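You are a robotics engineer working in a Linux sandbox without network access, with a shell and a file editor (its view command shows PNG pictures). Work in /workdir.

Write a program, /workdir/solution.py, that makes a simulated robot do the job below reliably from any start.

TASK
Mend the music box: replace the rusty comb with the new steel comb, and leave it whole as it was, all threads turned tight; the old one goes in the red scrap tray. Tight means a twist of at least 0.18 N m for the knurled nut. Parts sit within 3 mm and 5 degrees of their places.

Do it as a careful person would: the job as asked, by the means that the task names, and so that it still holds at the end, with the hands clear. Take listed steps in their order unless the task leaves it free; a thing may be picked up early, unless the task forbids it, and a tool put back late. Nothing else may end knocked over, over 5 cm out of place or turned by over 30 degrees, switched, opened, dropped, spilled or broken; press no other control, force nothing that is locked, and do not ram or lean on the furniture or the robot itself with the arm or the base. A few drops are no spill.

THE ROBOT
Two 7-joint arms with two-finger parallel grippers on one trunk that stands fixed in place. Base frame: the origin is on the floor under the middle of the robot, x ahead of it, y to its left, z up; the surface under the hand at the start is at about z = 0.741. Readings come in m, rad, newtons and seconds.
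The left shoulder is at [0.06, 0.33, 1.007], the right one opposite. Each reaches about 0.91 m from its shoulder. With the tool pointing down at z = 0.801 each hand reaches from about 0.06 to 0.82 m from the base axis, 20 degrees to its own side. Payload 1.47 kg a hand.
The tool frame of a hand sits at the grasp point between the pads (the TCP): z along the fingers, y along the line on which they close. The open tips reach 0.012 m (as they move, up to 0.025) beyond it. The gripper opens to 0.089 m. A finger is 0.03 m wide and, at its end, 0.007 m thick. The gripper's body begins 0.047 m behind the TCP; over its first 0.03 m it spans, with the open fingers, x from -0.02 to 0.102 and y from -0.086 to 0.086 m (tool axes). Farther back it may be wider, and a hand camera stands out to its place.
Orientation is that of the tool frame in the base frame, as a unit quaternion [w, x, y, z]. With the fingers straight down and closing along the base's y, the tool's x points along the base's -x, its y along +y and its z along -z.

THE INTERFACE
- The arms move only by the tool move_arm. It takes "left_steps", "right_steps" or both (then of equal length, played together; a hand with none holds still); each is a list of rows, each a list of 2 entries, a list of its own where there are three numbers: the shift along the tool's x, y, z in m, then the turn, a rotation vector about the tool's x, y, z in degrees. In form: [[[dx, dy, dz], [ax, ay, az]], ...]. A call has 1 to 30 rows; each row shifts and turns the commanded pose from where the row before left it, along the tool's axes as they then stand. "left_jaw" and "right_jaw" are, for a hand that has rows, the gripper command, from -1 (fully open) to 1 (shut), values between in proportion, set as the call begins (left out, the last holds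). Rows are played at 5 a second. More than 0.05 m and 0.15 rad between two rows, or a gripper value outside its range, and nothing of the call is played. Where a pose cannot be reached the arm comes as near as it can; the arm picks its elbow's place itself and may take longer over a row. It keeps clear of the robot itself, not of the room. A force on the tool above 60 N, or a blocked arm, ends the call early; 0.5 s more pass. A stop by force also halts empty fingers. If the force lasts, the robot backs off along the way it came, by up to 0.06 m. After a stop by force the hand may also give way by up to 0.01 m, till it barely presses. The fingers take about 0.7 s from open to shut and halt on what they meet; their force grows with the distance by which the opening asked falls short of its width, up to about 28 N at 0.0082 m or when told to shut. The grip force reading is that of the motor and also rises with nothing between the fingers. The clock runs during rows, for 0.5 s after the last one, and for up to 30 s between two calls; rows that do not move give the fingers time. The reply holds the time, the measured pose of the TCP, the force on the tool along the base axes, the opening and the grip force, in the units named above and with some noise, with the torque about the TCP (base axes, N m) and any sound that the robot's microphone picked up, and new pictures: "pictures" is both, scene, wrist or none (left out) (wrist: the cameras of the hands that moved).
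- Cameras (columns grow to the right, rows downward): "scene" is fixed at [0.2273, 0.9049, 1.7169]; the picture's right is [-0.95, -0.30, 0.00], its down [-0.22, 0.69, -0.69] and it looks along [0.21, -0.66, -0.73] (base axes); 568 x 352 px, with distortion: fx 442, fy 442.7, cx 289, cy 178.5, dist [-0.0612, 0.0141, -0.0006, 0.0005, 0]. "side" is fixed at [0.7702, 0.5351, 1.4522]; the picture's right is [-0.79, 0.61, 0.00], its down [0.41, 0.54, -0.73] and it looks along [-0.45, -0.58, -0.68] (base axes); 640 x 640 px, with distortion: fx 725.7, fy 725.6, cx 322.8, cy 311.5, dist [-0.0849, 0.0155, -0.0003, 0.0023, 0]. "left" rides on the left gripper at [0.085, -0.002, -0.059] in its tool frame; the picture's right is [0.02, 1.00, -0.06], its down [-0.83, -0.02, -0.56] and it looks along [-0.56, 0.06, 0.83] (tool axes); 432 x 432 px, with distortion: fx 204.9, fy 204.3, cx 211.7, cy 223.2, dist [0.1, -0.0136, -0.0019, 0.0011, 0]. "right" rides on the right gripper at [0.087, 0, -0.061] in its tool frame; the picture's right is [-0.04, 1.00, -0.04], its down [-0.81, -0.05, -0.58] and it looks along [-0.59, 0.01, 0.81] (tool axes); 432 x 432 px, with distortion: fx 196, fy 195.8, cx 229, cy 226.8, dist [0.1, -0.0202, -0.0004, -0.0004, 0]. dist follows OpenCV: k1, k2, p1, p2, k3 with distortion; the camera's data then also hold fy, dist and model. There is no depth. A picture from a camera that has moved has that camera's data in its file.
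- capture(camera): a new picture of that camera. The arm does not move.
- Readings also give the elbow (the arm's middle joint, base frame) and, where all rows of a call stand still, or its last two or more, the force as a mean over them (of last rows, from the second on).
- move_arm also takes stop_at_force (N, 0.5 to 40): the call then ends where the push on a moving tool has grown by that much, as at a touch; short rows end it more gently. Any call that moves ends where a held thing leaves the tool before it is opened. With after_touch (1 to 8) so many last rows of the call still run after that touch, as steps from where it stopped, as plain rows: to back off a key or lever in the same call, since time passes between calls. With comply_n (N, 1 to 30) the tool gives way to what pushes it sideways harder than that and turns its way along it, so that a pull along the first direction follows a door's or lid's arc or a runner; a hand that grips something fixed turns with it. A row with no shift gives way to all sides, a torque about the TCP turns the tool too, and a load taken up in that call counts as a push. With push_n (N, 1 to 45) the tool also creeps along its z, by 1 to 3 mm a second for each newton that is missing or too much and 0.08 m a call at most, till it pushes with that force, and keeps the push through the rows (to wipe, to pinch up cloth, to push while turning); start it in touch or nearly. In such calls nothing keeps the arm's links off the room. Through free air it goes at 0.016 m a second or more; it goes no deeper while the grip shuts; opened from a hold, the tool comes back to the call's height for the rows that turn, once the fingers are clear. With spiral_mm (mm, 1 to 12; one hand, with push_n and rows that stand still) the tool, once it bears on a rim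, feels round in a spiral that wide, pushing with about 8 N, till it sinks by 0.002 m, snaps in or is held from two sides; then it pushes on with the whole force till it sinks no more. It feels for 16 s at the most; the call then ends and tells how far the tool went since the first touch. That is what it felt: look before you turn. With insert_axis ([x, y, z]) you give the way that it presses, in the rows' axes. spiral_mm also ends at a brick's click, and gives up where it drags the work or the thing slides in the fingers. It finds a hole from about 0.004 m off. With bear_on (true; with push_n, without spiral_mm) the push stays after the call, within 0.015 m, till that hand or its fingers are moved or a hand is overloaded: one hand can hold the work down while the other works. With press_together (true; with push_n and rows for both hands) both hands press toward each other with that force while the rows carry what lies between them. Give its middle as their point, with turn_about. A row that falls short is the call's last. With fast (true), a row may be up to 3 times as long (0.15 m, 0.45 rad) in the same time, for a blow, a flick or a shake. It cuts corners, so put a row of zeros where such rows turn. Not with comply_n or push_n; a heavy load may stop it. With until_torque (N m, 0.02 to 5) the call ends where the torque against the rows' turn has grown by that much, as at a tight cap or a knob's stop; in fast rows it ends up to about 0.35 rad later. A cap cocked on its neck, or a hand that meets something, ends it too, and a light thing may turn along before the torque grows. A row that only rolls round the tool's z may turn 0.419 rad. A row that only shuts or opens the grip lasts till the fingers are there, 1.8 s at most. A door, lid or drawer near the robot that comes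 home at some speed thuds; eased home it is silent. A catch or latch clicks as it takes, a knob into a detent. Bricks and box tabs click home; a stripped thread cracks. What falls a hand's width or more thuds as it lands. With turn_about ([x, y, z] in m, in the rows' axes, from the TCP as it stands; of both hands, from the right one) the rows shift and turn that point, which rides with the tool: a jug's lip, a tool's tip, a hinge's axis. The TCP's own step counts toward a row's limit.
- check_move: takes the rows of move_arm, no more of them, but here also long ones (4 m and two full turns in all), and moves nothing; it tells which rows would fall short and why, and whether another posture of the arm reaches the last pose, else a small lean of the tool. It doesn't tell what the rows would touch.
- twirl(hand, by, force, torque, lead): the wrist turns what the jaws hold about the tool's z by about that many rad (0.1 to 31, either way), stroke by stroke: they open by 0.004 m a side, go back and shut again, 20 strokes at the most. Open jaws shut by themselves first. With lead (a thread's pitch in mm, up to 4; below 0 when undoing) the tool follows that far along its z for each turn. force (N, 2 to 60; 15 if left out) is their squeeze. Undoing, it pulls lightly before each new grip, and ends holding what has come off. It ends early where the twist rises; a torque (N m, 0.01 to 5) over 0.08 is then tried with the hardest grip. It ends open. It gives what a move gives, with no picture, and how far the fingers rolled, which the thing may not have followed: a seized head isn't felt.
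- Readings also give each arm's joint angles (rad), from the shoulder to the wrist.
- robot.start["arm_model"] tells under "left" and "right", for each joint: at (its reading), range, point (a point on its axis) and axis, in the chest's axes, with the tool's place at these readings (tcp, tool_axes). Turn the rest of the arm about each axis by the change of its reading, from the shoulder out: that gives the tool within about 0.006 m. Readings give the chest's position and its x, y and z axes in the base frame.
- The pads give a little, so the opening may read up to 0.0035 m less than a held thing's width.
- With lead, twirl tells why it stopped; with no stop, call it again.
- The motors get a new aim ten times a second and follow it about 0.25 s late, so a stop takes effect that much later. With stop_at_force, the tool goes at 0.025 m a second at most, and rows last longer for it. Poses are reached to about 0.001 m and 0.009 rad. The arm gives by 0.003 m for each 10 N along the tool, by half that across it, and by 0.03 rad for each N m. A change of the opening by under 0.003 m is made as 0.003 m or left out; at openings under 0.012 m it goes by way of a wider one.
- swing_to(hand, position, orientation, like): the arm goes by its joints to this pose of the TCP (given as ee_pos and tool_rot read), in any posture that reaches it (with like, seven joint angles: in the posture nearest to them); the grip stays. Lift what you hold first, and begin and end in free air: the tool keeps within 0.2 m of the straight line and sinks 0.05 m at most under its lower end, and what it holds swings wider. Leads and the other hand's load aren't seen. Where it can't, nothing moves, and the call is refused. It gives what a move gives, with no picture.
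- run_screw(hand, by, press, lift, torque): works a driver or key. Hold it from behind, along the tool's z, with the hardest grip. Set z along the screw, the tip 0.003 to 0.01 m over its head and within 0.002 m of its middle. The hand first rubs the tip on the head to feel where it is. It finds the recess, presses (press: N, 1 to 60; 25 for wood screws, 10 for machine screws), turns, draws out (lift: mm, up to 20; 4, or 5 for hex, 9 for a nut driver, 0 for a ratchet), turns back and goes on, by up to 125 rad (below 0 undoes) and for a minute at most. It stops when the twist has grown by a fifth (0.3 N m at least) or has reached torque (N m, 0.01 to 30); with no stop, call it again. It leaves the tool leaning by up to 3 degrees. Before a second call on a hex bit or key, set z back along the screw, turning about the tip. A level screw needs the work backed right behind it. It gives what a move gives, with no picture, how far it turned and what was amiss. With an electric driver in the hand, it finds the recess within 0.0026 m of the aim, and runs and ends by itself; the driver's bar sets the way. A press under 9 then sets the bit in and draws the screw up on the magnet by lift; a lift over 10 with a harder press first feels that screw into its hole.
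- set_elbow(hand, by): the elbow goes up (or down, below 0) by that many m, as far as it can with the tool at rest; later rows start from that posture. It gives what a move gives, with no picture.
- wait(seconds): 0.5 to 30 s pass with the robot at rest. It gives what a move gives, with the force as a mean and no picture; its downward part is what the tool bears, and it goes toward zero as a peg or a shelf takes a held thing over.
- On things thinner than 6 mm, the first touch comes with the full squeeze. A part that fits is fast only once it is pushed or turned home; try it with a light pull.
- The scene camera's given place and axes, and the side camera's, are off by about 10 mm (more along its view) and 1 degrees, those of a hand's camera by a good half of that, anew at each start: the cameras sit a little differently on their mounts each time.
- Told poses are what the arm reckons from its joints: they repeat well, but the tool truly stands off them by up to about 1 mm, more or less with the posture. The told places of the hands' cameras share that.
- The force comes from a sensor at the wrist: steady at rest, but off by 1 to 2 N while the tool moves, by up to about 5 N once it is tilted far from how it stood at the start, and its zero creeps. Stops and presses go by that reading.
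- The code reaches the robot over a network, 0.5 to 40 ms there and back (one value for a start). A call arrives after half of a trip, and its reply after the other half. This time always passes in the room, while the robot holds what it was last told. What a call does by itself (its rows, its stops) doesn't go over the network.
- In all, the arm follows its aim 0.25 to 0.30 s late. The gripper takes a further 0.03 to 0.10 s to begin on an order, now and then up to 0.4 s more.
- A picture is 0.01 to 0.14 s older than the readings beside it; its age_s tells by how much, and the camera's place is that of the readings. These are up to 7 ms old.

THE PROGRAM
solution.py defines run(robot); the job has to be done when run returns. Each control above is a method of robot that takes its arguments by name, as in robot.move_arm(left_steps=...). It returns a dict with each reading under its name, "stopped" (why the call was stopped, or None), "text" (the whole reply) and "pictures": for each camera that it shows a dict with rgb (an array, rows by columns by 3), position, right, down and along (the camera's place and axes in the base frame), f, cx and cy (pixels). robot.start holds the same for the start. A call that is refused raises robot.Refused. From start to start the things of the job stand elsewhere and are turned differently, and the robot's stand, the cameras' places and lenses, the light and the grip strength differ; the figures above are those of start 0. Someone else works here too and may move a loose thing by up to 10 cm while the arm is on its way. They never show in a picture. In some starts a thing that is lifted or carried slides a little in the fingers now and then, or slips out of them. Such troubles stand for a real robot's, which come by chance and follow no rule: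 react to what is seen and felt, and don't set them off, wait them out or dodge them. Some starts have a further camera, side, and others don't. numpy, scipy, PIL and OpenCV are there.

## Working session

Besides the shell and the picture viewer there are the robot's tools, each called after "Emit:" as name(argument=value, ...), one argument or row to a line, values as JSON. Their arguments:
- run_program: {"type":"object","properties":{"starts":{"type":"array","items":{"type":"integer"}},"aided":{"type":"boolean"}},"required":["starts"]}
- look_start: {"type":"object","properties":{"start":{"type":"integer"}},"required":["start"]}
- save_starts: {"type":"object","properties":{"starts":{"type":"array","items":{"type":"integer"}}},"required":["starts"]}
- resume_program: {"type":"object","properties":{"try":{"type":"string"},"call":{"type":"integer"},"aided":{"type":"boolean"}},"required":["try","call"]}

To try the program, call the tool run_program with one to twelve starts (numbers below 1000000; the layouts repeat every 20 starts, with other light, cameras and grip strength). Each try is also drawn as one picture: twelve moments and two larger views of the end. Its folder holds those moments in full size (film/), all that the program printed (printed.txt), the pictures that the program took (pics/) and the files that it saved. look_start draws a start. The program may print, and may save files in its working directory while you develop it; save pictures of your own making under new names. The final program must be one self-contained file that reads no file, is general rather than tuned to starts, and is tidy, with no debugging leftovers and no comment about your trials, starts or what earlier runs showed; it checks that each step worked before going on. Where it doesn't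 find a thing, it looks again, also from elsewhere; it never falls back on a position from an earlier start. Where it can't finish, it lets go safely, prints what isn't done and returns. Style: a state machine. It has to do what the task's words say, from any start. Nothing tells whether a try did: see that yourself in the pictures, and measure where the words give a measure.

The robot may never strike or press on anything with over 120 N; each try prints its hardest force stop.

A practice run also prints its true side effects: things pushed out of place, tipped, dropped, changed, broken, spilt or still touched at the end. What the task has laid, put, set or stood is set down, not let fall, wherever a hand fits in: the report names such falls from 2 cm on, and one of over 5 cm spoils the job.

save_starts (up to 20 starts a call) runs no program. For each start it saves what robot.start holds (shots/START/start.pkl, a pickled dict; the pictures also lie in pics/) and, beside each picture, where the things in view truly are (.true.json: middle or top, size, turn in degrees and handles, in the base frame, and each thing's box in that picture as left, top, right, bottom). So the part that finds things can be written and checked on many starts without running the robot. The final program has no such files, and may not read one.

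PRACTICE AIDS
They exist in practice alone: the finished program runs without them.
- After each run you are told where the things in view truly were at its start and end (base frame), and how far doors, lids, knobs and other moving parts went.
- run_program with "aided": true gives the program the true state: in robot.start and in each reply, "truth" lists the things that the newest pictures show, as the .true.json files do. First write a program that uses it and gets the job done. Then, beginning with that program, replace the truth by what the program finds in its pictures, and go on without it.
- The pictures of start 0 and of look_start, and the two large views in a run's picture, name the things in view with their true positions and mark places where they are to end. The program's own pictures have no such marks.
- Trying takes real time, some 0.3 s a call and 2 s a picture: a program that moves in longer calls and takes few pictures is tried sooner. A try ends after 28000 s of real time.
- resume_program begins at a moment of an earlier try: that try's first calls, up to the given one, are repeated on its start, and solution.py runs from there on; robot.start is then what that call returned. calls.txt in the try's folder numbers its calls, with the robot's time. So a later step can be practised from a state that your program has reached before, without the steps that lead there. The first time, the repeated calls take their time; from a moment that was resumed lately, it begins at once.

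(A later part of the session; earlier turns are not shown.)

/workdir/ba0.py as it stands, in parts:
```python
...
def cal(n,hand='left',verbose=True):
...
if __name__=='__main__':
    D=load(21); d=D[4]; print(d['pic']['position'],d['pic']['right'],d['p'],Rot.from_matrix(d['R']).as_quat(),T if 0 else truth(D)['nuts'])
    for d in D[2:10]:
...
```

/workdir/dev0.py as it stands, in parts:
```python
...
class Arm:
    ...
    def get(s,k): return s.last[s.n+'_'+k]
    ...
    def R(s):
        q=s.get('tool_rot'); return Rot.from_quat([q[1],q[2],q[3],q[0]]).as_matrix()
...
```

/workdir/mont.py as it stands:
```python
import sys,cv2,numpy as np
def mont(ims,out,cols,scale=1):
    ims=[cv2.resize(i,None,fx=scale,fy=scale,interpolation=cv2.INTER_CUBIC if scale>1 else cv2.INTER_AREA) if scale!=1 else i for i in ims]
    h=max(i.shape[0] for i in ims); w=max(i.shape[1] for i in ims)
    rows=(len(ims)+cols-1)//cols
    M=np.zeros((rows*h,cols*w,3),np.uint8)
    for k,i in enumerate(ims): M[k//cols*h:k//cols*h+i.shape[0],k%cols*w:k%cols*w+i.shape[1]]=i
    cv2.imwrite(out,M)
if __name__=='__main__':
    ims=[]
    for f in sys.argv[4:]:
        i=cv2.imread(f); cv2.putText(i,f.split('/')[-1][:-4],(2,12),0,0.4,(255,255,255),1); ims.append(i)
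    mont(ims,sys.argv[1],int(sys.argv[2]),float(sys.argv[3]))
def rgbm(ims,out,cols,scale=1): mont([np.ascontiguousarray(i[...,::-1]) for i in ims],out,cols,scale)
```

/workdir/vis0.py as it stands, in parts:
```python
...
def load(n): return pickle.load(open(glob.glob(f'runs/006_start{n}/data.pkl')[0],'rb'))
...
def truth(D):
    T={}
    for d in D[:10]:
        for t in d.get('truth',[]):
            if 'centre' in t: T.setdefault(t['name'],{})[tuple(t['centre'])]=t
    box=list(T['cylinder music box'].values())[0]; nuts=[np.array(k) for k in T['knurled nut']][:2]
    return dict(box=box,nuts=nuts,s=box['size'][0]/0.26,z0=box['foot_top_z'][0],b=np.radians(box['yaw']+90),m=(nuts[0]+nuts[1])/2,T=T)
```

View /workdir/v/a.png

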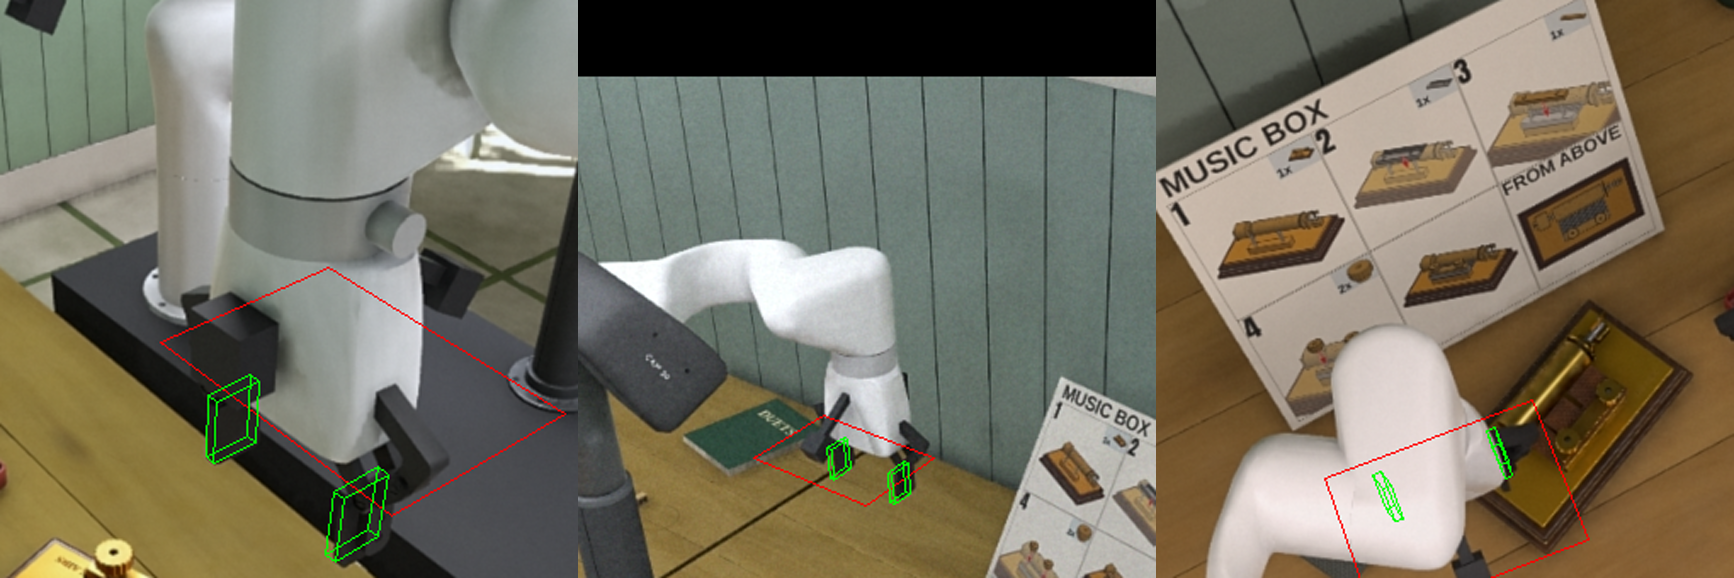

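```bash
cd /workdir && python3 - <<'E'
from vis0 import *
from mont import rgbm
ims=[]
def crop(im): return im[150:400,130:330]
for n in (22,25,26,27,28,32,36,38,39):
    D=load(n); d=[d for d in D if d['tag']=='carry'][0]; ims.append(crop(d['pic']['rgb']))
for f in ('080_left','081_left','109_right','110_right','149_left','177_left','205_left','240_left','206_left'):
    ims.append(crop(cv2.imread(f'runs/005_start0/pics/{f}.png')[...,::-1]))
rgbm(ims,'v/a.png',6,1.5)
E
```

```text
(no output)
```

View /workdir/v/a.png

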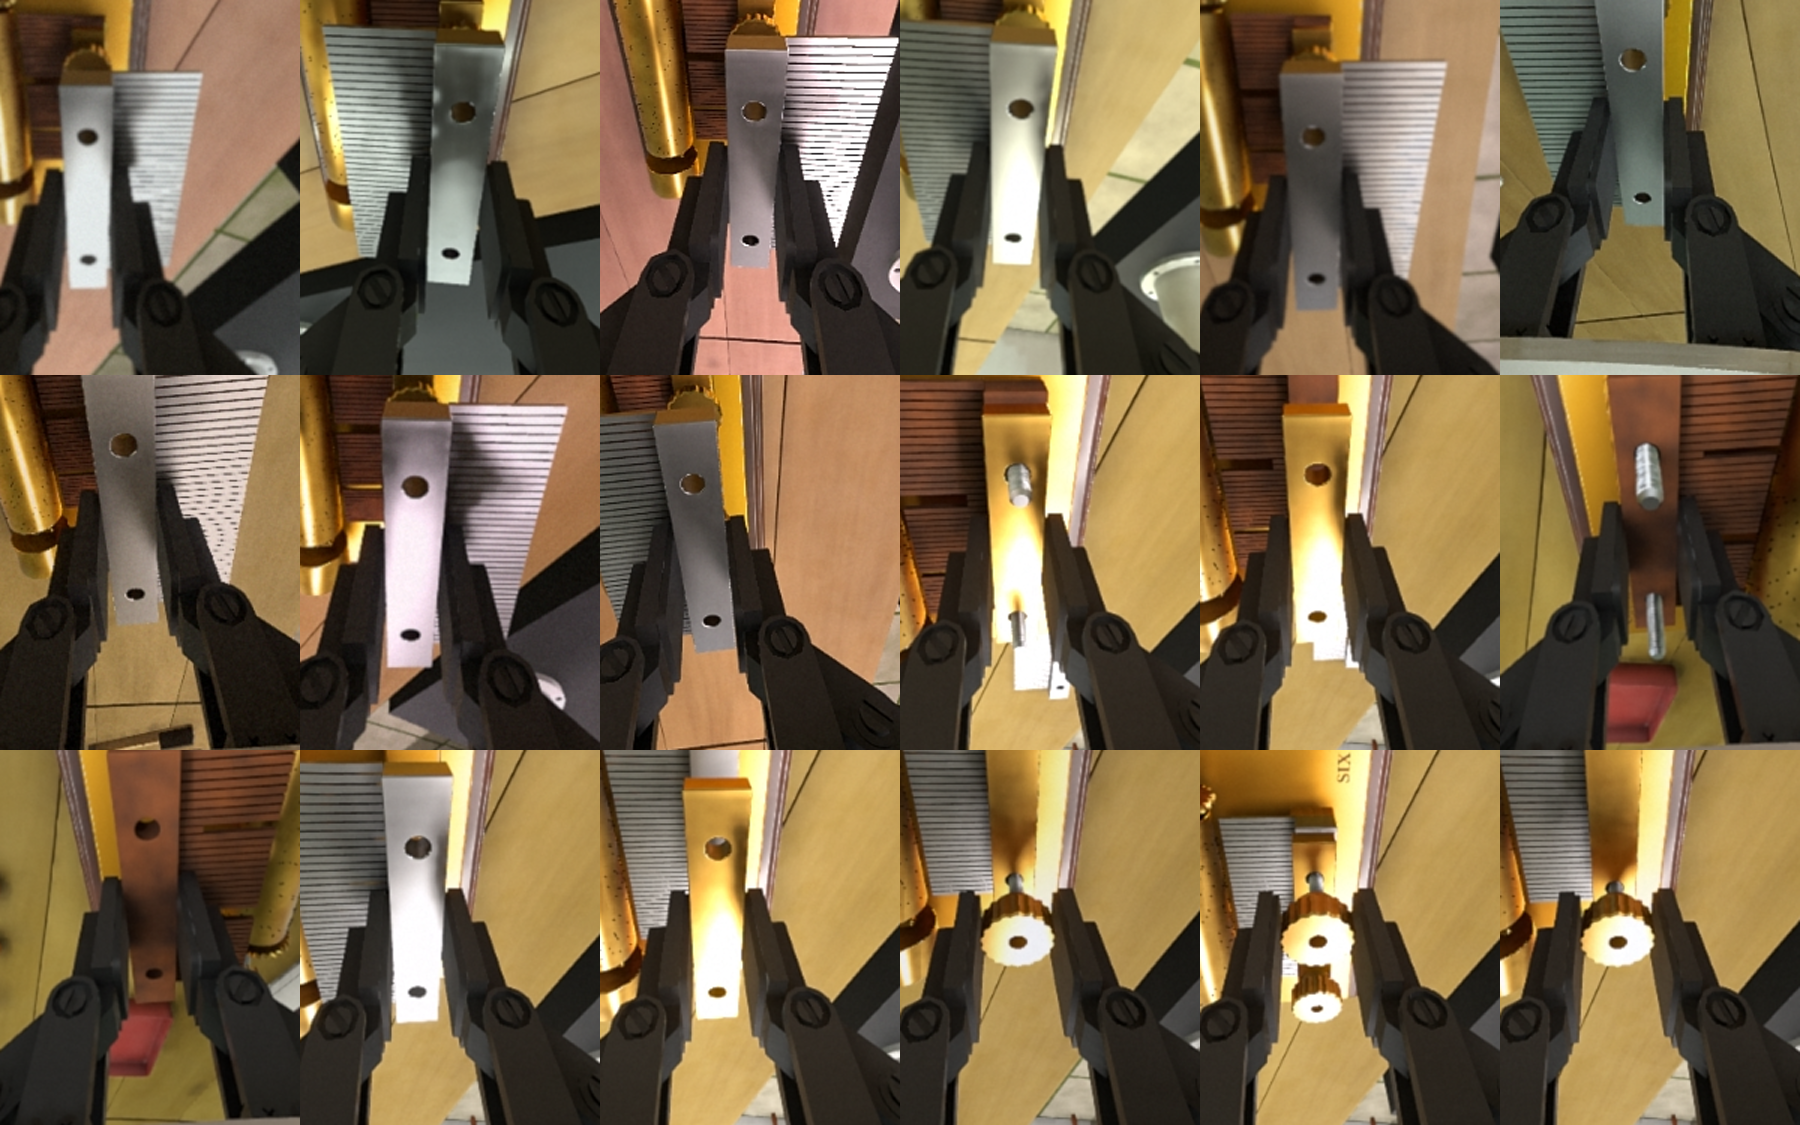

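```bash
cd /workdir
mkdir -p src && cat > src/a_geom.py <<'E'
"""Mends the music box: nuts, clamp bar and rusty comb off, steel comb, bar and nuts on.

The hand cameras find the things and are calibrated on the box itself. Every part goes
through the same states (locate, grasp, carry, place, verify), and a part that is lost or
has been moved is searched for and taken up again.
"""
import cv2
import numpy as np
from scipy import fft
from scipy.optimize import least_squares
from scipy.spatial.transform import Rotation

UP = np.array([0.0, 0.0, 1.0])
TABLE_GUESS = 0.741


# ---------------------------------------------------------------- geometry

def turn(vector):
    return cv2.Rodrigues(np.asarray(vector, float))[0]


def wrap(angle):
    return (angle + np.pi) % (2 * np.pi) - np.pi


def heading(angle):
    return np.array([np.cos(angle), np.sin(angle), 0.0])


def norm(vectors):
    return np.linalg.norm(vectors, axis=-1)


def unit(vectors):
    return vectors / (norm(vectors)[..., None] + 1e-12)


class Pose:
    """A place and an orientation; calling it maps points from its frame to the outer one."""

    def __init__(self, p=(0.0, 0.0, 0.0), R=np.eye(3)):
        self.p, self.R = np.array(p, float), R

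    @classmethod
    def level(cls, p, yaw):
        return cls(p, turn(UP * yaw))

    def __call__(self, points):
        return np.asarray(points) @ self.R.T + self.p

    def __matmul__(self, inner):
        return Pose(self(inner.p), self.R @ inner.R)

    def inside(self, points):
        return (np.asarray(points) - self.p) @ self.R

    def inverse(self):
        return Pose(-self.p @ self.R, self.R.T)

    def shifted(self, by):
        return Pose(self.p + by, self.R)

    def nudged(self, step):
        """Shifted by step[:3] and turned by step[3:], both in the outer frame."""
        return Pose(self.p + step[:3], turn(step[3:6]) @ self.R)

    @property
    def yaw(self):
        return np.arctan2(-self.R[0, 1], self.R[1, 1])

    @property
    def tilt(self):
        return np.arccos(np.clip(self.R[2, 2], -1, 1))


def blocks(*spans):
    """Boxes given as (x0, x1, y0, y1, z0, z1), as an array of low and high corners."""
    return np.array(spans, float).reshape(-1, 3, 2).transpose(0, 2, 1)


def corners(block):
    return np.array([[x, y, z] for x in block[:, 0] for y in block[:, 1] for z in block[:, 2]])


def skin(solid, spacing=0.006):
    """Points on the top and bottom faces of the blocks."""
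    points = []
    for low, high in solid:
        counts = np.ceil((high - low)[:2] / spacing).astype(int) + 1
        spans = [np.linspace(low[k], high[k], counts[k]) for k in (0, 1)] + [[low[2], high[2]]]
        points.append(np.stack(np.meshgrid(*spans), -1).reshape(-1, 3))
    return np.concatenate(points)


def gap(pose, solid, points):
    """The distance of each point from the blocks of a solid."""
    local = pose.inside(points)[..., None, :]
    return norm(np.maximum(np.maximum(solid[:, 0] - local, local - solid[:, 1]), 0)).min(-1)


def hidden(eye, points, pose, solid):
    """Which points the solid hides from the eye."""
    start, rays = pose.inside(eye), (points - eye) @ pose.R
    reach = 1 - 0.002 / norm(rays)
    rays = np.where(np.abs(rays) < 1e-9, 1e-9, rays)
    covered = np.zeros(rays.shape[:-1], bool)
    for low, high in solid:
        a, b = (low - start) / rays, (high - start) / rays
        enter, leave = np.minimum(a, b).max(-1), np.maximum(a, b).min(-1)
        covered |= (enter < leave) & (enter < reach) & (leave > 0)
    return covered


# ---------------------------------------------------------------- shapes
# Metres, for a box of nominal size; box and parts share one scale, measured at the start.
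# The box's frame is on the table midway between the studs, x toward the cylinder.
# A part's frame is at the middle of its underside (the comb's: of its spine), y along it.

STUD_Y, STUD_TIP, PLATE_TOP, BOX_MIDDLE = 0.034, 0.087, 0.031, 0.031
PLATE = (-0.028, 0.089, -0.115, 0.115)
BOX_SOLID = blocks((-0.044, 0.106, -0.13, 0.13, 0, PLATE_TOP),
                   (-0.011, 0.011, -0.053, 0.053, PLATE_TOP, 0.053),
                   (0.042, 0.084, -0.08, 0.113, PLATE_TOP, 0.077),
                   (0.05, 0.075, -0.116, -0.08, PLATE_TOP, 0.087),
                   (-0.003, 0.003, STUD_Y - 0.003, STUD_Y + 0.003, 0.053, STUD_TIP),
                   (-0.003, 0.003, -STUD_Y - 0.003, -STUD_Y + 0.003, 0.053, STUD_TIP))
TRAY_HALF, TRAY_RIM, TRAY_FLOOR = np.array([0.055, 0.08]), 0.021, 0.004
FINGER_TIP = 0.0247


def hand_solid(opening):
    """Fingers, links, knuckles, palm, wrist and camera, in the tool frame."""
    half = opening / 2
    tip = np.interp(opening, [0.03, 0.045, 0.067, 0.089], [FINGER_TIP, 0.0232, 0.0195, 0.012])
    sides = [(-0.015, 0.015, half, half + 0.008, tip - 0.02, tip),
             (-0.016, 0.016, half, half + 0.014, tip - 0.04, tip - 0.02),
             (-0.018, 0.018, half, half + 0.026, tip - 0.06, tip - 0.04),
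             (-0.02, 0.02, half, half + 0.042, -0.1, tip - 0.06)]
    mirrored = [(x0, x1, -y1, -y0, z0, z1) for x0, x1, y0, y1, z0, z1 in sides]
    return blocks(*sides, *mirrored, (-0.02, 0.02, -0.05, 0.05, -0.08, -0.047),
                  (-0.045, 0.045, -0.058, 0.058, -0.3, -0.077),
                  (0.062, 0.108, -0.025, 0.025, -0.11, -0.046))


def rectangle(x0, x1, y0, y1, z, spacing=0.004):
    """An outline: rows of a point and its outward normal."""
    rows = []
    for a, b in (((x0, y0), (x1, y0)), ((x1, y0), (x1, y1)), ((x1, y1), (x0, y1)), ((x0, y1), (x0, y0))):
        a, b = np.array([*a, z]), np.array([*b, z])
        count = int(norm(b - a) / spacing)
        normal = np.cross(unit(b - a), UP)
        rows += [np.r_[a + (b - a) * (k + 0.5) / count, normal] for k in range(count)]
    return np.array(rows)


def circle(x, y, z, radius, count):
    normals = np.array([heading(2 * np.pi * k / count) for k in range(count)])
    return np.hstack([[x, y, z] + radius * normals, normals])


def scaled(outline, scale):
    return np.hstack([outline[:, :3] * scale, outline[:, 3:]])
E
cat > src/b_vision.py <<'E'


# ---------------------------------------------------------------- vision

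def goldness(rgb):
    return np.log(np.maximum(rgb[..., 1] - 0.5 * rgb[..., 2], 0) + 25)


def redness(rgb):
    return np.log((rgb[..., 0] + 12) / (rgb[..., 1] + 12))


def greyness(rgb):
    return np.log((rgb[..., 2] + 12) / (rgb[..., 0] + 12))


class View:
    """A picture of a hand camera. mount is that camera's correction, shared by its views."""

    def __init__(self, picture, mount, tool, opening):
        self.image = picture["rgb"].astype(np.float32)
        self.focal = np.array([picture["f"], picture.get("fy", picture["f"])])
        self.centre = np.array([picture["cx"], picture["cy"]])
        self.dist = picture.get("dist", np.zeros(5))
        left, _, right = np.linalg.svd(np.array([picture[k] for k in ("right", "down", "along")]).T)
        self.told = Pose(picture["position"], left @ right)
        self.mount, self.tool = mount, tool
        self.fingers = hand_solid(opening)[:-1]

    def camera(self, mount=None):
        mount = self.mount if mount is None else mount
        return self.told @ Pose(mount[:3], turn(mount[3:]))

    def project(self, points, mount=None):
        local = self.camera(mount).inside(points)
        x, y = (local[..., k] / np.maximum(local[..., 2], 1e-3) for k in (0, 1))
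        k1, k2, p1, p2, k3 = self.dist
        r2 = np.minimum(x * x + y * y, 3.0)
        radial = 1 + r2 * (k1 + r2 * (k2 + r2 * k3))
        bent = [x * radial + 2 * p1 * x * y + p2 * (r2 + 2 * x * x),
                y * radial + 2 * p2 * x * y + p1 * (r2 + 2 * y * y)]
        return np.stack(bent, -1) * self.focal + self.centre

    def sample(self, pixels):
        pixels = pixels.astype(np.float32)
        return cv2.remap(self.image, pixels[..., 0], pixels[..., 1], cv2.INTER_LINEAR,
                         borderMode=cv2.BORDER_REPLICATE)

    def sees(self, points, solids=()):
        pixels, eye = self.project(points), self.camera().p
        seen = ((pixels > 4) & (pixels < np.array(self.image.shape[1::-1]) - 5)).all(-1)
        for pose, solid in [(self.tool, self.fingers), *solids]:
            seen &= ~hidden(eye, points, pose, solid)
        return seen

    def flatten(self, grid, solids=()):
        """The picture laid on a grid of points, and where on it the picture is valid."""
        coarse = self.sees(grid[::3, ::3], solids).astype(np.uint8)
        coarse = cv2.erode(coarse, np.ones((3, 3), np.uint8))
        valid = np.repeat(np.repeat(coarse, 3, 0), 3, 1)[:grid.shape[0], :grid.shape[1]]
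        return self.sample(self.project(grid)), valid > 0


def level_grid(centre, half, cell):
    x, y = (np.arange(-round(h / cell), round(h / cell) + 1) * cell for h in np.broadcast_to(half, 2))
    return centre + np.stack(np.meshgrid(x, y, [0.0], indexing="ij"), -1)[:, :, 0]


def edge_field(rgb, channel):
    """Edges as complex numbers of at most unit length.

    With a channel they point the way in which it falls. Without one any change of colour
    counts, and the angle is doubled so that the sense of the change doesn't matter.
    """
    layers = channel(rgb)[..., None] if channel else np.log(rgb + 20)
    layers = np.atleast_3d(cv2.GaussianBlur(layers, (0, 0), 0.9))
    slope = np.gradient(layers, axis=0) + 1j * np.gradient(layers, axis=1)
    if channel:
        return -slope[..., 0] / (np.abs(slope[..., 0]) + 0.04)
    return (slope ** 2).sum(-1) / ((np.abs(slope) ** 2).sum(-1) + 0.03 ** 2)


def search(views, outlines, grid, yaws, channel=None, solids=(), allowed=True):
    """Slides level outlines over a grid; gives the best score there is for each cell,
    with the yaw and the outline's number that reached it."""
    cell = grid[1, 0, 0] - grid[0, 0, 0]
    field, cover = 0, 0
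    for view in views:
        rgb, valid = view.flatten(grid, solids)
        weight = valid / norm(grid - view.camera().p) ** 4
        field, cover = field + edge_field(rgb, channel) * weight, cover + weight
    field = field / (cover + 1e-9)
    margin = int(max(norm(outline[:, :2]).max() for outline in outlines) / cell) + 2
    shape = [fft.next_fast_len(n + margin) for n in field.shape]
    spectrum = fft.fft2(field.astype(np.complex64), shape)
    best = np.full(field.shape + (3,), -1.0)
    for number, outline in enumerate(outlines):
        for yaw in yaws:
            spin = np.exp(1j * yaw)
            places = (outline[:, 0] + 1j * outline[:, 1]) * spin / cell
            normals = ((outline[:, 3] + 1j * outline[:, 4]) * spin) ** (1 if channel else 2)
            stamp = np.zeros(shape, np.complex64)
            np.add.at(stamp, (np.rint(places.real).astype(int), np.rint(places.imag).astype(int)), normals)
            score = fft.ifft2(spectrum * fft.fft2(stamp).conj()).real / len(outline)
            score = score[:field.shape[0], :field.shape[1]]
            better = (score > best[..., 0]) & allowed
            best[better, 0], best[better, 1:] = score[better], (yaw, number)
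    return best


def peaks(best, grid, count, apart):
    """The highest scores of a search, as (score, pose, outline number)."""
    scores, found = best[..., 0].copy(), []
    for _ in range(count):
        at = np.unravel_index(scores.argmax(), scores.shape)
        found.append((scores[at], Pose.level(grid[at], best[at][1]), int(best[at][2])))
        scores[norm(grid - grid[at]) < apart] = -1
    return found


def find_edges(view, pose, outline, reach, channel=None, solids=()):
    """Looks across a projected outline, up to reach metres, for the picture's edges.

    Gives the rows of the outline that are in sight, their edge pixels, the picture's
    normals there, and which of them have an edge worth the name.
    """
    outline = outline[view.sees(pose(outline[:, :3]), solids)]
    if not len(outline):
        return outline, np.zeros((0, 2)), np.zeros((0, 2)), np.zeros(0, bool)
    points, outward = pose(outline[:, :3]), outline[:, 3:] @ pose.R.T
    pixels = view.project(points)
    along = unit(view.project(points + 0.001 * np.cross(pose.R[:, 2], outward)) - pixels)
    across = along[:, ::-1] * [1, -1]
    per_mm = ((view.project(points + 0.001 * outward) - pixels) * across).sum(-1)
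    across = across * np.where(per_mm < 0, -1, 1)[:, None]
    span = np.maximum(np.abs(per_mm) * reach * 1000, 1.5)
    steps = np.arange(-np.ceil(span.max()) - 3, np.ceil(span.max()) + 3.1, 0.5)
    line = pixels[:, None] + steps[:, None] * across[:, None]
    rgb = sum(view.sample(line + k * along[:, None]) for k in (-1, 0, 1)) / 3
    if channel:
        slope = -np.gradient(cv2.GaussianBlur(channel(rgb), (7, 1), 1.2), axis=1)
    else:
        slope = norm(np.gradient(cv2.GaussianBlur(np.sqrt(rgb + 10) / 5, (7, 1), 1.2), axis=1))
    crest = (slope >= np.roll(slope, 1, 1)) & (slope > np.roll(slope, -1, 1))
    liking = crest * slope * np.maximum(1 - 0.6 * (steps / span[:, None]) ** 2, 0)
    rows, at = np.arange(len(outline)), liking[:, 1:-1].argmax(1) + 1
    before, top, after = (slope[rows, at + k] for k in (-1, 0, 1))
    offset = steps[at] + 0.25 * np.clip((after - before) / (2 * top - before - after + 1e-9), -1, 1)
    return outline, pixels + offset[:, None] * across, across, liking[rows, at] > 0.012


def find_hole(view, pose, radius, reach):
    """The pixel of the round hole nearest to the pose, in its plane, and how clear it is."""
    cell = radius / 8
    local = level_grid(np.zeros(3), reach + 3 * radius, cell)
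    rgb = view.sample(view.project(pose(local)))
    distance = norm(local) / radius
    middle = len(local) // 2
    near = distance[middle - 20:middle + 21, middle - 20:middle + 21]
    ring, disc = (np.float32(k / k.sum()) for k in ((near > 1.4) & (near < 2.2), near < 0.8))
    log = np.log(rgb + 12)
    face = cv2.filter2D(log, -1, ring)
    grain = np.maximum(cv2.filter2D(log * log, -1, ring) - face ** 2, 0).sum(-1)
    contrast = (cv2.filter2D(log * log, -1, disc) - 2 * cv2.filter2D(log, -1, disc) * face + face ** 2).sum(-1)
    clarity = np.sqrt(np.maximum(contrast, 0)) / (np.sqrt(grain) + 0.05) * (norm(local) <= reach)
    centre = local[np.unravel_index(clarity.argmax(), clarity.shape)]
    for _ in range(4):
        offset = (local - centre) / radius
        distance = norm(offset)
        basis = np.dstack([np.ones_like(distance), offset[..., :2]])
        ring = (distance > 1.4) & (distance < 2.2)
        change = norm(rgb - basis @ np.linalg.lstsq(basis[ring], rgb[ring], rcond=None)[0])
        weight = np.clip(2 * change / (np.median(change[distance < 0.9]) + 1e-6) - 0.5, 0, 1)
        weight = weight * np.clip((1.45 - distance) / 0.2, 0, 1) + 1e-9
        centre = (local * weight[..., None]).sum((0, 1)) / weight.sum()
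    return view.project(pose(centre)), clarity.max()


def solve(residuals, start):
    return least_squares(residuals, start, loss="cauchy", x_scale=0.001, max_nfev=25).x
E
cat > build.py <<'E'
import glob
open('/workdir/prog.py','w').write(''.join(open(f).read() for f in sorted(glob.glob('/workdir/src/*.py'))))
E
python3 build.py
cat > t_common.py <<'E'
import pickle,glob,time,numpy as np,cv2
from prog import *
from vis0 import load,S,truth
from mont import rgbm
np.set_printoptions(precision=4,suppress=True,linewidth=200)
C=pickle.load(open('/workdir/cal.pkl','rb'))
def mk(d,mount=None): return View(d['pic'],np.zeros(6) if mount is None else mount,Pose(d['p'],d['R']),d['w'])
def draw(v,pts,col=(0,255,0),k=3,im=None):
    if im is None: im=cv2.resize(v.image.astype(np.uint8),None,fx=k,fy=k,interpolation=cv2.INTER_CUBIC)
    uv=v.project(pts) if pts.shape[-1]==3 else pts
    for u in uv.reshape(-1,2): cv2.circle(im,(int((u[0]+.5)*k),int((u[1]+.5)*k)),1,col,-1)
    return im
E
cat > t1.py <<'E'
from t_common import *
for n in S:
    D=load(n); T=truth(D); V=[mk(d) for d in D if d['tag']=='survey']
    t=time.time()
    grid=level_grid(np.array([0.45,0,TABLE_GUESS+PLATE_TOP]),(0.3,0.5),0.003)
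    pl=rectangle(*(np.array(PLATE)-[BOX_MIDDLE,BOX_MIDDLE,0,0]),0); sc=(0.92,0.97,1.02,1.07,1.12)
    out=[]
    for v in V:
        best=search([v],[scaled(pl,k) for k in sc],grid,np.radians(np.arange(-90,90,3)),goldness)
        P=peaks(best,grid,2,0.05); c=T['m']+BOX_MIDDLE*T['s']*heading(T['b'])
        out.append('%.2f/%.2f e%s %.0f s%.2f'%(P[0][0],P[1][0],((P[0][1].p-c)[:2]*1e3).round(),np.degrees(wrap(P[0][1].yaw-T['b'])),sc[P[0][2]]-T['s']))
    tr=[t for d in D[:2] for t in d['truth'] if t['name']=='red scrap tray'][0]
    grid=level_grid(np.array([0.45,0,T['z0']+0.012]),(0.3,0.6),0.003)
    best=search(V[1:],[scaled(rectangle(-.055,.055,-.08,.08,0),k) for k in (.94,1,1.06,1.12)],grid,np.radians(np.arange(-90,90,4)),redness)
    P=peaks(best,grid,2,0.08); out.append('tray %.2f/%.2f e%s %.0f %d %s'%(P[0][0],P[1][0],((P[0][1].p-tr['top'])[:2]*1e3).round(),np.degrees(P[0][1].yaw)-tr['yaw']-90,P[0][2],np.array(tr['size'])/T['s']))
    cb=list(T['T']['steel comb'].values())[0]
    grid=level_grid(np.array([0.48,0.1,T['z0']+0.006]),(0.26,0.5),0.002)
    for ch in (greyness,):
        best=search([mk(D[0],C[n]['left'])],[scaled(rectangle(-.0253,.0253,-.055,.055,0),T['s'])],grid,np.radians(np.arange(-90,90,4)),ch)
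        P=peaks(best,grid,2,0.08); out.append('comb %.2f/%.2f e%s %.0f'%(P[0][0],P[1][0],((P[0][1].p-cb['centre'])[:2]*1e3).round(),(np.degrees(P[0][1].yaw)-cb['yaw'])%180-90))
    print(n,' | '.join(out),'%.1fs'%(time.time()-t))
E
python3 t1.py
```

```text
21 0.62/0.43 e[8. 0.] -2 s-0.03 | 0.71/0.46 e[2. 9.] 1 s0.02 | tray 0.60/0.33 e[-4.  2.] 2 0 [0.139 0.104] | comb 0.71/0.56 e[-1.  0.] -1 1.2s
22 0.56/0.39 e[-2. -5.] 0 s0.02 | 0.60/0.38 e[ 1. -8.] 0 s0.02 | tray 0.73/0.34 e[ -4. -12.] -1 1 [0.1564 0.1015] | comb 0.65/0.49 e[ 0. -1.] 2 1.1s
23 0.68/0.39 e[ 3. -8.] 1 s-0.01 | 0.56/0.48 e[0. 4.] 1 s-0.01 | tray 0.70/0.35 e[2. 0.] -1 1 [0.1458 0.0901] | comb 0.67/0.50 e[-1.  0.] 0 1.1s
25 0.64/0.41 e[-7.  5.] 1 s-0.04 | 0.64/0.48 e[-4. -4.] 1 s-0.04 | tray 0.73/0.40 e[-2.  3.] -1 2 [0.1494 0.0927] | comb 0.73/0.49 e[-0.  2.] 1 1.1s
26 0.80/0.40 e[-8. 10.] 1 s-0.05 | 0.53/0.52 e[ 304. -152.] -14 s-0.05 | tray 0.74/0.31 e[-5. -1.] 2 2 [0.1593 0.1069] | comb 0.64/0.56 e[ 0. -2.] -1 1.2s
27 0.68/0.45 e[ 5. -2.] 0 s-0.01 | 0.57/0.38 e[-4.  1.] 0 s-0.01 | tray 0.71/0.35 e[-1. -1.] 1 2 [0.1533 0.0902] | comb 0.63/0.55 e[ 0. -1.] 0 1.1s
28 0.63/0.39 e[-7. -3.] 1 s-0.03 | 0.43/0.42 e[-106. -273.] 7 s0.02 | tray 0.72/0.29 e[-12.  -1.] -2 1 [0.1352 0.0962] | comb 0.59/0.53 e[ 0. -1.] 0 1.1s
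31 0.50/0.38 e[ -3. -22.] 0 s0.09 | 0.61/0.37 e[-3. -4.] 0 s-0.01 | tray 0.73/0.35 e[-1. -8.] 2 2 [0.1508 0.0909] | comb 0.63/0.53 e[1. 0.] -1 1.1s
32 0.77/0.47 e[ -7. -12.] 0 s-0.00 | 0.50/0.44 e[ -1. -18.] 0 s-0.05 | tray 0.72/0.36 e[  0. -11.] 0 1 [0.1417 0.0968] | comb 0.68/0.49 e[ 0. -4.] -1 1.1s
36 0.74/0.40 e[ 1. -3.] -1 s0.01 | 0.64/0.38 e[ 7. -0.] -1 s0.01 | tray 0.66/0.44 e[-10. -13.] 2 0 [0.1347 0.098 ] | comb 0.65/0.49 e[ 2. -2.] 2 1.1s
38 0.77/0.40 e[2. 3.] -1 s0.02 | 0.42/0.40 e[200. -30.] -40 s0.12 | tray 0.76/0.35 e[-3.  5.] -1 2 [0.1616 0.1054] | comb 0.74/0.56 e[-0.  1.] 0 1.2s
39 0.62/0.41 e[-6. -4.] 0 s-0.06 | 0.45/0.42 e[-6. -4.] 0 s-0.06 | tray 0.73/0.28 e[3. 4.] -1 2 [0.1621 0.0989] | comb 0.76/0.59 e[0. 1.] -1 1.2s
```

```bash
cd /workdir && cat > t2.py <<'E'
from t_common import *
import matplotlib; matplotlib.use('Agg'); import matplotlib.pyplot as plt
fig,ax=plt.subplots(1,4,figsize=(18,5))
for n in S:
    D=load(n); c=C[n]; s=c['s']; box=Pose.level(c['m'],c['b'])
    for d in D:
        if d['tag'] not in('cal','high'): continue
        v=mk(d,c[d['hand']])
        o,px,nr,ok=find_edges(v,box,scaled(rectangle(*PLATE,PLATE_TOP),s),0.004,goldness,[(box,BOX_SOLID[1:]*s),(box,blocks((-.013,.042,-.055,.055,.053,.09))*s)])
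        P=box(o[:,:3]); N=o[:,3:]@box.R.T
        e=((px-v.project(P))*nr).sum(-1)/((v.project(P+0.001*N)-v.project(P))*nr).sum(-1)
        ray=v.camera().p-P; tn=(ray*N).sum(-1)/ray[:,2]
        for k,nn in enumerate(([-1,0],[1,0],[0,-1],[0,1])):
            m=ok&(o[:,3:5]@nn>0.9)
            if m.sum()>6: ax[k].plot(tn[m].mean(),np.median(e[m]),'.',color='C%d'%(S.index(n)%10)); ax[k].set_title(str(nn)); ax[k].set_ylim(-3,3); ax[k].grid(True)
plt.tight_layout(); plt.savefig('v/a.png',dpi=80)
E
python3 t2.py
```

```text
Traceback (most recent call last):
  File "/workdir/t2.py", line 2, in <module>
    import matplotlib; matplotlib.use('Agg'); import matplotlib.pyplot as plt
    ^^^^^^^^^^^^^^^^^
ModuleNotFoundError: No module named 'matplotlib'
```

View /workdir/v/a.png

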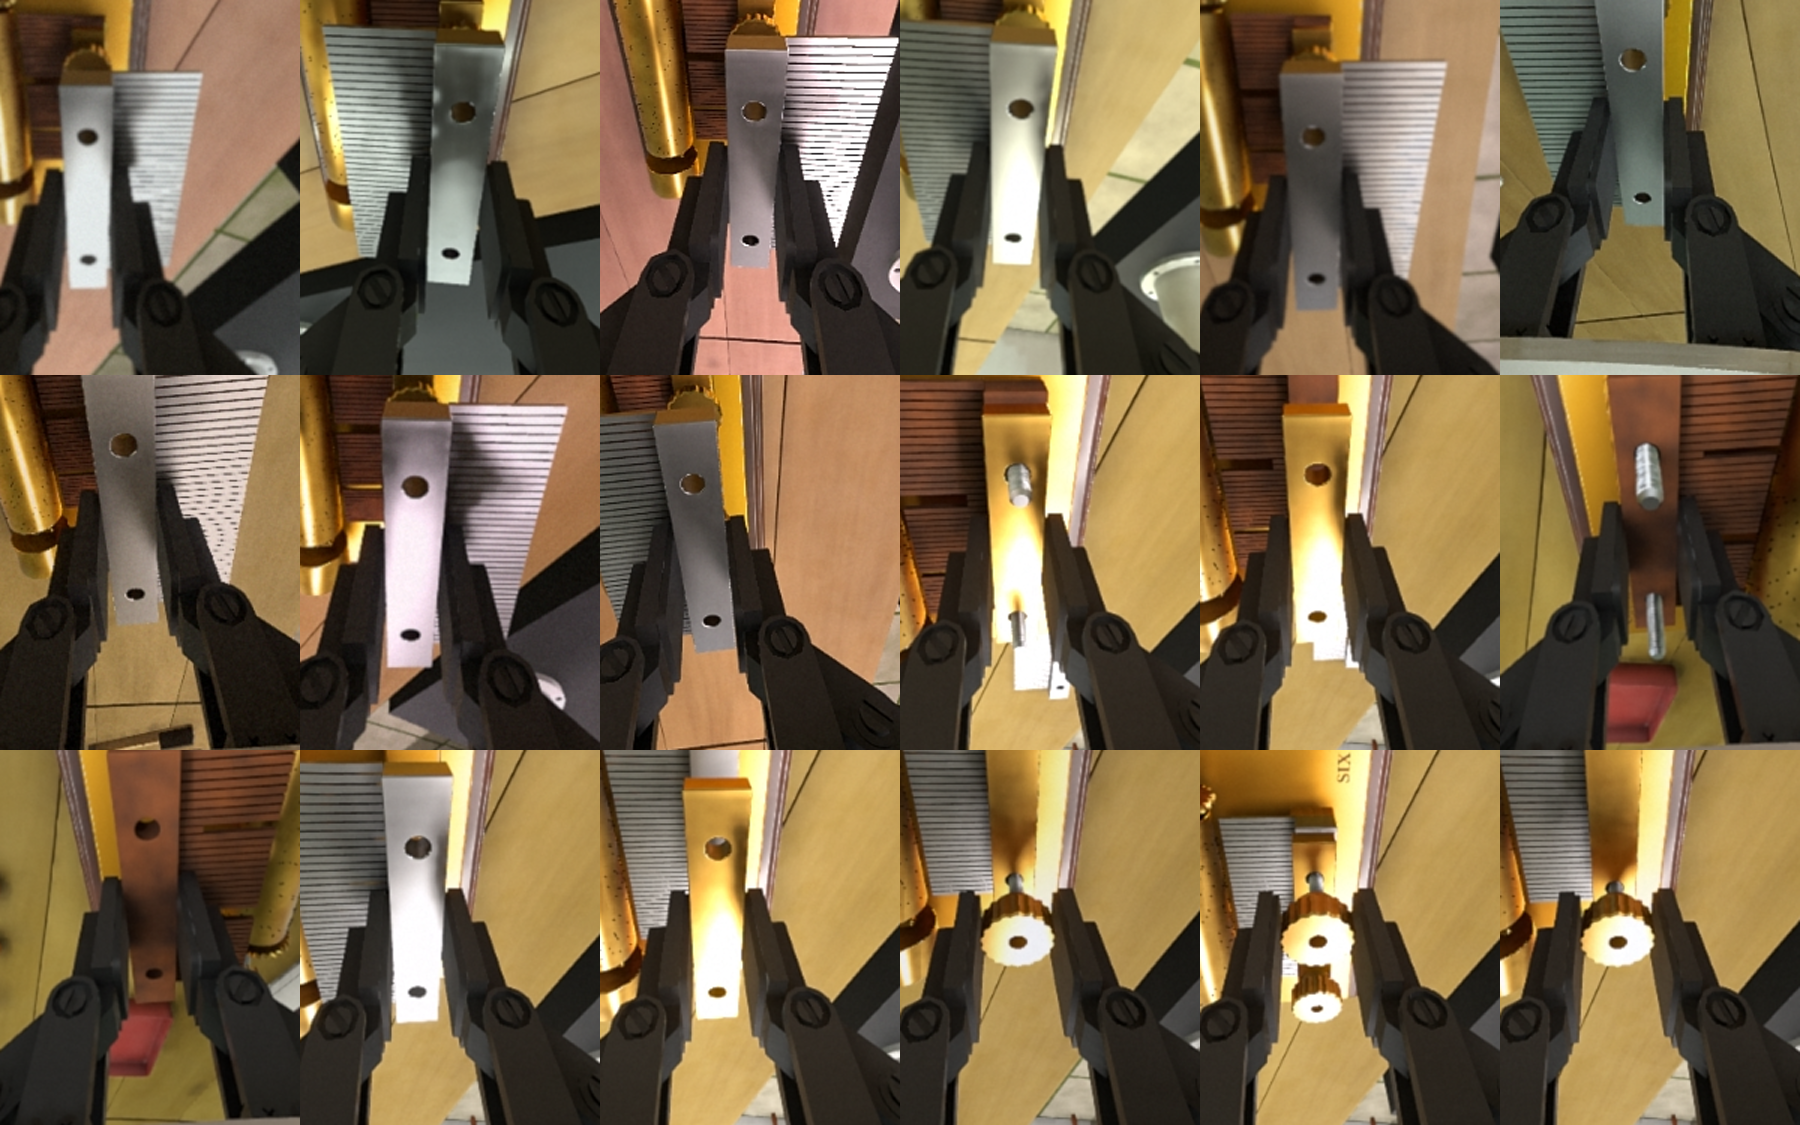

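```bash
cd /workdir && cat > t2.py <<'E'
from t_common import *
R=[[] for k in range(4)]
for n in S:
    D=load(n); c=C[n]; s=c['s']; box=Pose.level(c['m'],c['b'])
    for d in D:
        if d['tag'] not in('cal','high'): continue
        v=mk(d,c[d['hand']])
        o,px,nr,ok=find_edges(v,box,scaled(rectangle(*PLATE,PLATE_TOP),s),0.004,goldness,[(box,BOX_SOLID[1:]*s),(box,blocks((-.013,.042,-.055,.055,.053,.09))*s)])
        P=box(o[:,:3]); N=o[:,3:]@box.R.T
        e=((px-v.project(P))*nr).sum(-1)/((v.project(P+0.001*N)-v.project(P))*nr).sum(-1)
        ray=v.camera().p-P; tn=(ray*N).sum(-1)/ray[:,2]
        for k,nn in enumerate(([-1,0],[1,0],[0,-1],[0,1])):
            m=ok&(o[:,3:5]@nn>0.9)
            if m.sum()>6: R[k].append((tn[m].mean(),np.median(e[m])))
for k in range(4):
    r=np.array(R[k]); print(k,end=': ')
    for a in np.arange(-1.2,0.7,0.2):
        m=(r[:,0]>a)&(r[:,0]<a+.2)
        if m.sum()>2: print('%.1f: %.2f±%.2f(%d)'%(a+.1,np.median(r[m,1]),r[m,1].std(),m.sum()),end='  ')
    print()
E
python3 t2.py
```

```text
0: -0.5: 1.33±0.53(12)  -0.3: 0.65±0.63(51)  -0.1: 0.39±0.48(57)  0.1: -0.10±0.54(33)  0.3: 0.20±0.51(3)  
1: Traceback (most recent call last):
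  File "/workdir/t2.py", line 18, in <module>
    m=(r[:,0]>a)&(r[:,0]<a+.2)
       ~^^^^^
IndexError: too many indices for array: array is 1-dimensional, but 2 were indexed
```

```bash
cd /workdir && sed -i 's/rectangle(\*PLATE,PLATE_TOP)/rectangle(*PLATE,0.033)/; s/r=np.array(R\[k\]);/r=np.array(R[k]).reshape(-1,2);/' t2.py && python3 t2.py
```

```text
0: -0.5: 0.25±0.47(12)  -0.3: 0.11±0.62(51)  -0.1: 0.12±0.47(57)  0.1: 0.11±0.55(33)  0.3: 0.67±0.50(3)  
1: 
2: -0.9: -0.51±0.95(23)  -0.7: -0.40±0.77(26)  -0.5: -1.37±0.59(39)  -0.3: -1.22±0.59(22)  -0.1: -1.83±0.34(19)  
3: -0.9: -0.63±0.61(24)  -0.7: -0.58±0.57(36)  -0.5: -1.25±0.72(44)  -0.3: -1.06±0.54(21)  -0.1: -1.54±0.55(18)  
```

```bash
cd /workdir && cat > t3.py <<'E'
from t_common import *
import sys
def soft(e,c): return np.sign(e)*c*np.sqrt(np.log1p((e/c)**2))
res=[]
for n in S:
  D=load(n); c=C[n]; s=c['s']; box0=Pose.level(c['m'],c['b'])
  for hand in('left','right'):
    V=[mk(d,c[hand].copy()) for d in D if d['tag'] in('cal','high') and d['hand']==hand]
    f0=V[0].focal.copy()
    x=np.r_[c[hand],0,0,0,0,1,0,0, 0,0,0,0, 0]
    def boxof(x): return box0.nudged([x[6],x[7],x[8],0,0,x[9]])
    def nuts(x): return np.array([[0,.034,.09+x[11]],[0,-.034,.09+x[12]]])*s*x[10]
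    def pts(o,x): 
        P=o[:,:3]*x[10]+o[:,3:]*np.where(abs(o[:,3:4])>.5,x[13],x[14])+[0,0,x[15]]
        P[:,1]+=x[16]; return P
    for reach in(0.004,0.002):
        M=[];box=boxof(x)
        for v in V:
            v.mount[:]=x[:6]
            o,px,nr,ok=find_edges(v,box,scaled(rectangle(-.028,.089,-.113,.113,0.034),s),reach,goldness,[(box,BOX_SOLID[1:]*s),(box,blocks((-.013,.042,-.055,.055,.053,.09))*s)])
            H=[(j,find_hole(v,Pose(box(q)),0.003*s,0.002)[0]) for j,q in enumerate(nuts(x)) if v.sees(box(q)[None])[0]]
            M.append((v,o[ok],px[ok],nr[ok],H))
        def parts(x):
            box=boxof(x);E=[];B=[]
            for v,o,px,nr,H in M:
                v.focal=f0*(1+x[17]*FREE)
                E.append(((v.project(box(pts(o,x)),x[:6])-px)*nr).sum(-1))
                B+=[v.project(box(nuts(x)[j]),x[:6])-u for j,u in H]
            return np.concatenate(E),np.concatenate(B)
        FREE=int(sys.argv[1])
        def r(x):
            E,B=parts(x); return np.r_[soft(E,0.5)/1.2,soft(B,0.4)/0.2,x[:3]/.006,x[3:6]/.01,(x[11]+x[12])/.0001,x[8]/.0001,x[17]/0.1]
        x=least_squares(r,x,x_scale=0.001).x
    E,B=parts(x); res.append(x[10:])
    print(n,hand,'E %.2f B %.2f'%(1.48*np.median(abs(E)),B.std()),(x[6:8]*1e3).round(1),'%.2f'%np.degrees(x[9]),'s %.4f'%x[10],(x[11:]*1e3).round(1))
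print(np.median(res,0)*1e3,np.std(res,0)*1e3)
E
python3 t3.py 1; python3 t3.py 0 | tail -1
```

```text
21 left E 0.24 B 0.14 [-0. -0.] 0.06 s 1.0052 [ 0.6 -0.6 -0.1 -0.1 -1.   0.2  8.6]
21 right E 0.16 B 0.20 [-0.1 -0.2] 0.01 s 1.0040 [ 1.2 -1.2 -0.4 -0.3 -0.8  0.   6. ]
22 left E 0.31 B 0.46 [ 0.  -0.2] -0.40 s 0.9966 [ 0.2 -0.2  0.3  0.7 -0.9 -0.  11.7]
22 right E 0.29 B 0.16 [0.3 0.1] -0.30 s 1.0079 [ 0.4 -0.4  0.2  0.3 -1.3 -0.1 10.7]
23 left E 0.23 B 0.20 [-0. -0.] -0.01 s 0.9994 [ 0.2 -0.2 -0.1  0.1 -0.4  0.1  7.4]
23 right E 0.24 B 0.13 [ 0.2 -0.3] -0.08 s 1.0066 [ 0.6 -0.6 -0.1 -0.1 -0.2  0.1  2.4]
25 left E 0.34 B 0.26 [-0. -0.] -0.04 s 0.9992 [-0.   0.  -0.2 -0.3  0.4 -0.4  4.4]
25 right E 0.29 B 0.28 [0.8 1.4] 0.34 s 1.0037 [ 0.2 -0.2 -0.3  0.1  0.1 -0.3  1.2]
26 left E 0.21 B 0.23 [-0.  0.] 0.13 s 0.9972 [-0.3  0.3 -0.2  0.2 -0.9  0.1  7.3]
26 right E 0.19 B 0.24 [ 0.5 -0.4] 0.36 s 1.0001 [-0.1  0.1 -0.4 -0.2 -0.2 -0.1  9.6]
27 left E 0.23 B 0.24 [0. 0.] 0.02 s 1.0018 [ 0.4 -0.4 -0.3 -0.1 -0.7 -0.1  8.7]
27 right E 0.27 B 0.26 [ 0.  -0.6] -0.04 s 1.0128 [ 1.1 -1.1 -0.3 -0.7 -0.8  0.1 16.9]
28 left E 0.25 B 0.17 [-0.  -0.1] 0.06 s 1.0006 [-0.7  0.7  0.1  0.2 -1.3  0.2 10.5]
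28 right E 0.25 B 0.17 [-0.2  0.5] 0.21 s 1.0011 [-0.5  0.5 -0.3 -0.6  0.4  0.3 10.6]
31 left E 0.31 B 0.19 [-0.  0.] 0.12 s 0.9977 [-0.8  0.8  0.3  0.4 -0.8  0.3  8.9]
31 right E 0.29 B 0.16 [-0.5 -0.1] 0.41 s 1.0008 [-0.6  0.6 -0.3 -0.4  0.1  0.3  7.8]
32 left E 0.22 B 0.26 [ 0. -0.] 0.05 s 1.0023 [-0.4  0.4 -0.5 -0.3 -0.7  0.3  4.4]
32 right E 0.26 B 0.19 [-0.3  0.3] 0.32 s 1.0019 [-0.4  0.4 -0.6 -0.1 -1.4 -0.1  2.4]
36 left E 0.20 B 0.22 [ 0.  -0.1] -0.17 s 1.0026 [-0.1  0.1 -0.2 -0.4 -0.5 -0.1  5.1]
36 right E 0.22 B 0.12 [0.1 1.2] -0.09 s 1.0020 [ 0.3 -0.3 -0.  -0.1 -0.7  0.2  5.4]
38 left E 0.32 B 0.24 [-0. -0.] -0.08 s 1.0018 [-0.   0.  -0.3  0.  -0.4 -0.2 11.8]
38 right E 0.19 B 0.21 [0.3 0.2] 0.37 s 1.0081 [ 0.2 -0.2 -0.3 -0.3 -0.2 -0.1  7.9]
39 left E 0.21 B 0.24 [-0.1 -0. ] -0.07 s 1.0013 [ 0.2 -0.2 -0.2  0.1 -0.8  0.2  6.4]
39 right E 0.18 B 0.13 [-0.6  0.1] -0.03 s 1.0029 [ 0.7 -0.7  0.1 -0.  -0.7  0.1 14.5]
[1001.8823    0.1881   -0.1886   -0.1708   -0.0938   -0.7297    0.0578    7.8683] [3.648  0.5117 0.5117 0.2351 0.3191 0.485  0.1961 3.718 ]
[1002.2725    0.1561   -0.1566   -0.1539   -0.042    -0.5732    0.0296    0.    ] [3.6462 0.5105 0.5104 0.2306 0.2672 0.5377 0.2016 0.    ]
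```

```bash
cd /workdir && sed -i 's/^def soft/goldness=lambda r:(r[...,1]-0.5*r[...,2])\/80\ndef soft/' t3.py && python3 t3.py 1 | tail -7; python3 t3.py 0 | tail -7
```

```text
36 left E 0.22 B 0.22 [ 0.  -0.1] -0.19 s 1.0024 [-0.1  0.1 -0.4 -0.6 -0.5 -0.1  4.7]
36 right E 0.24 B 0.12 [0.1 1.2] -0.09 s 1.0020 [ 0.3 -0.3 -0.3 -0.3 -0.8  0.2  4.9]
38 left E 0.33 B 0.24 [-0. -0.] -0.09 s 1.0017 [-0.   0.  -0.5 -0.2 -0.2 -0.3  9.5]
38 right E 0.20 B 0.21 [0.3 0.2] 0.36 s 1.0079 [ 0.2 -0.2 -0.5 -0.4 -0.1 -0.   7.3]
39 left E 0.22 B 0.24 [-0.1 -0. ] -0.05 s 1.0011 [ 0.2 -0.2 -0.4 -0.1 -0.7  0.2  5.7]
39 right E 0.19 B 0.12 [-0.6  0.1] -0.05 s 1.0031 [ 0.7 -0.7 -0.1 -0.3 -0.8  0.1 12.9]
[1001.879     0.1441   -0.1447   -0.3941   -0.2895   -0.7413    0.0677    6.806 ] [3.6002 0.5109 0.5108 0.2061 0.2785 0.4947 0.1976 3.5438]
36 left E 0.25 B 0.22 [ 0. -0.] -0.18 s 1.0030 [-0.1  0.1 -0.4 -0.5 -0.5 -0.1  0. ]
36 right E 0.26 B 0.12 [0.1 1.2] -0.10 s 1.0022 [ 0.3 -0.3 -0.2 -0.3 -0.8  0.2  0. ]
38 left E 0.38 B 0.24 [-0.  0.] -0.06 s 1.0022 [ 0.  -0.  -0.5 -0.2  0.1 -0.2  0. ]
38 right E 0.20 B 0.21 [0.3 0.2] 0.33 s 1.0079 [ 0.2 -0.2 -0.5 -0.5 -0.  -0.1  0. ]
39 left E 0.23 B 0.24 [-0.1 -0. ] -0.04 s 1.0015 [ 0.3 -0.3 -0.3 -0.1 -0.6  0.2  0. ]
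39 right E 0.26 B 0.13 [-0.6  0.1] -0.04 s 1.0036 [ 0.7 -0.7 -0.1 -0.1 -0.9 -0.   0. ]
[1002.2044    0.1172   -0.1177   -0.3518   -0.2291   -0.5804   -0.003     0.    ] [3.6553 0.512  0.5119 0.2038 0.2318 0.5424 0.2016 0.    ]
```

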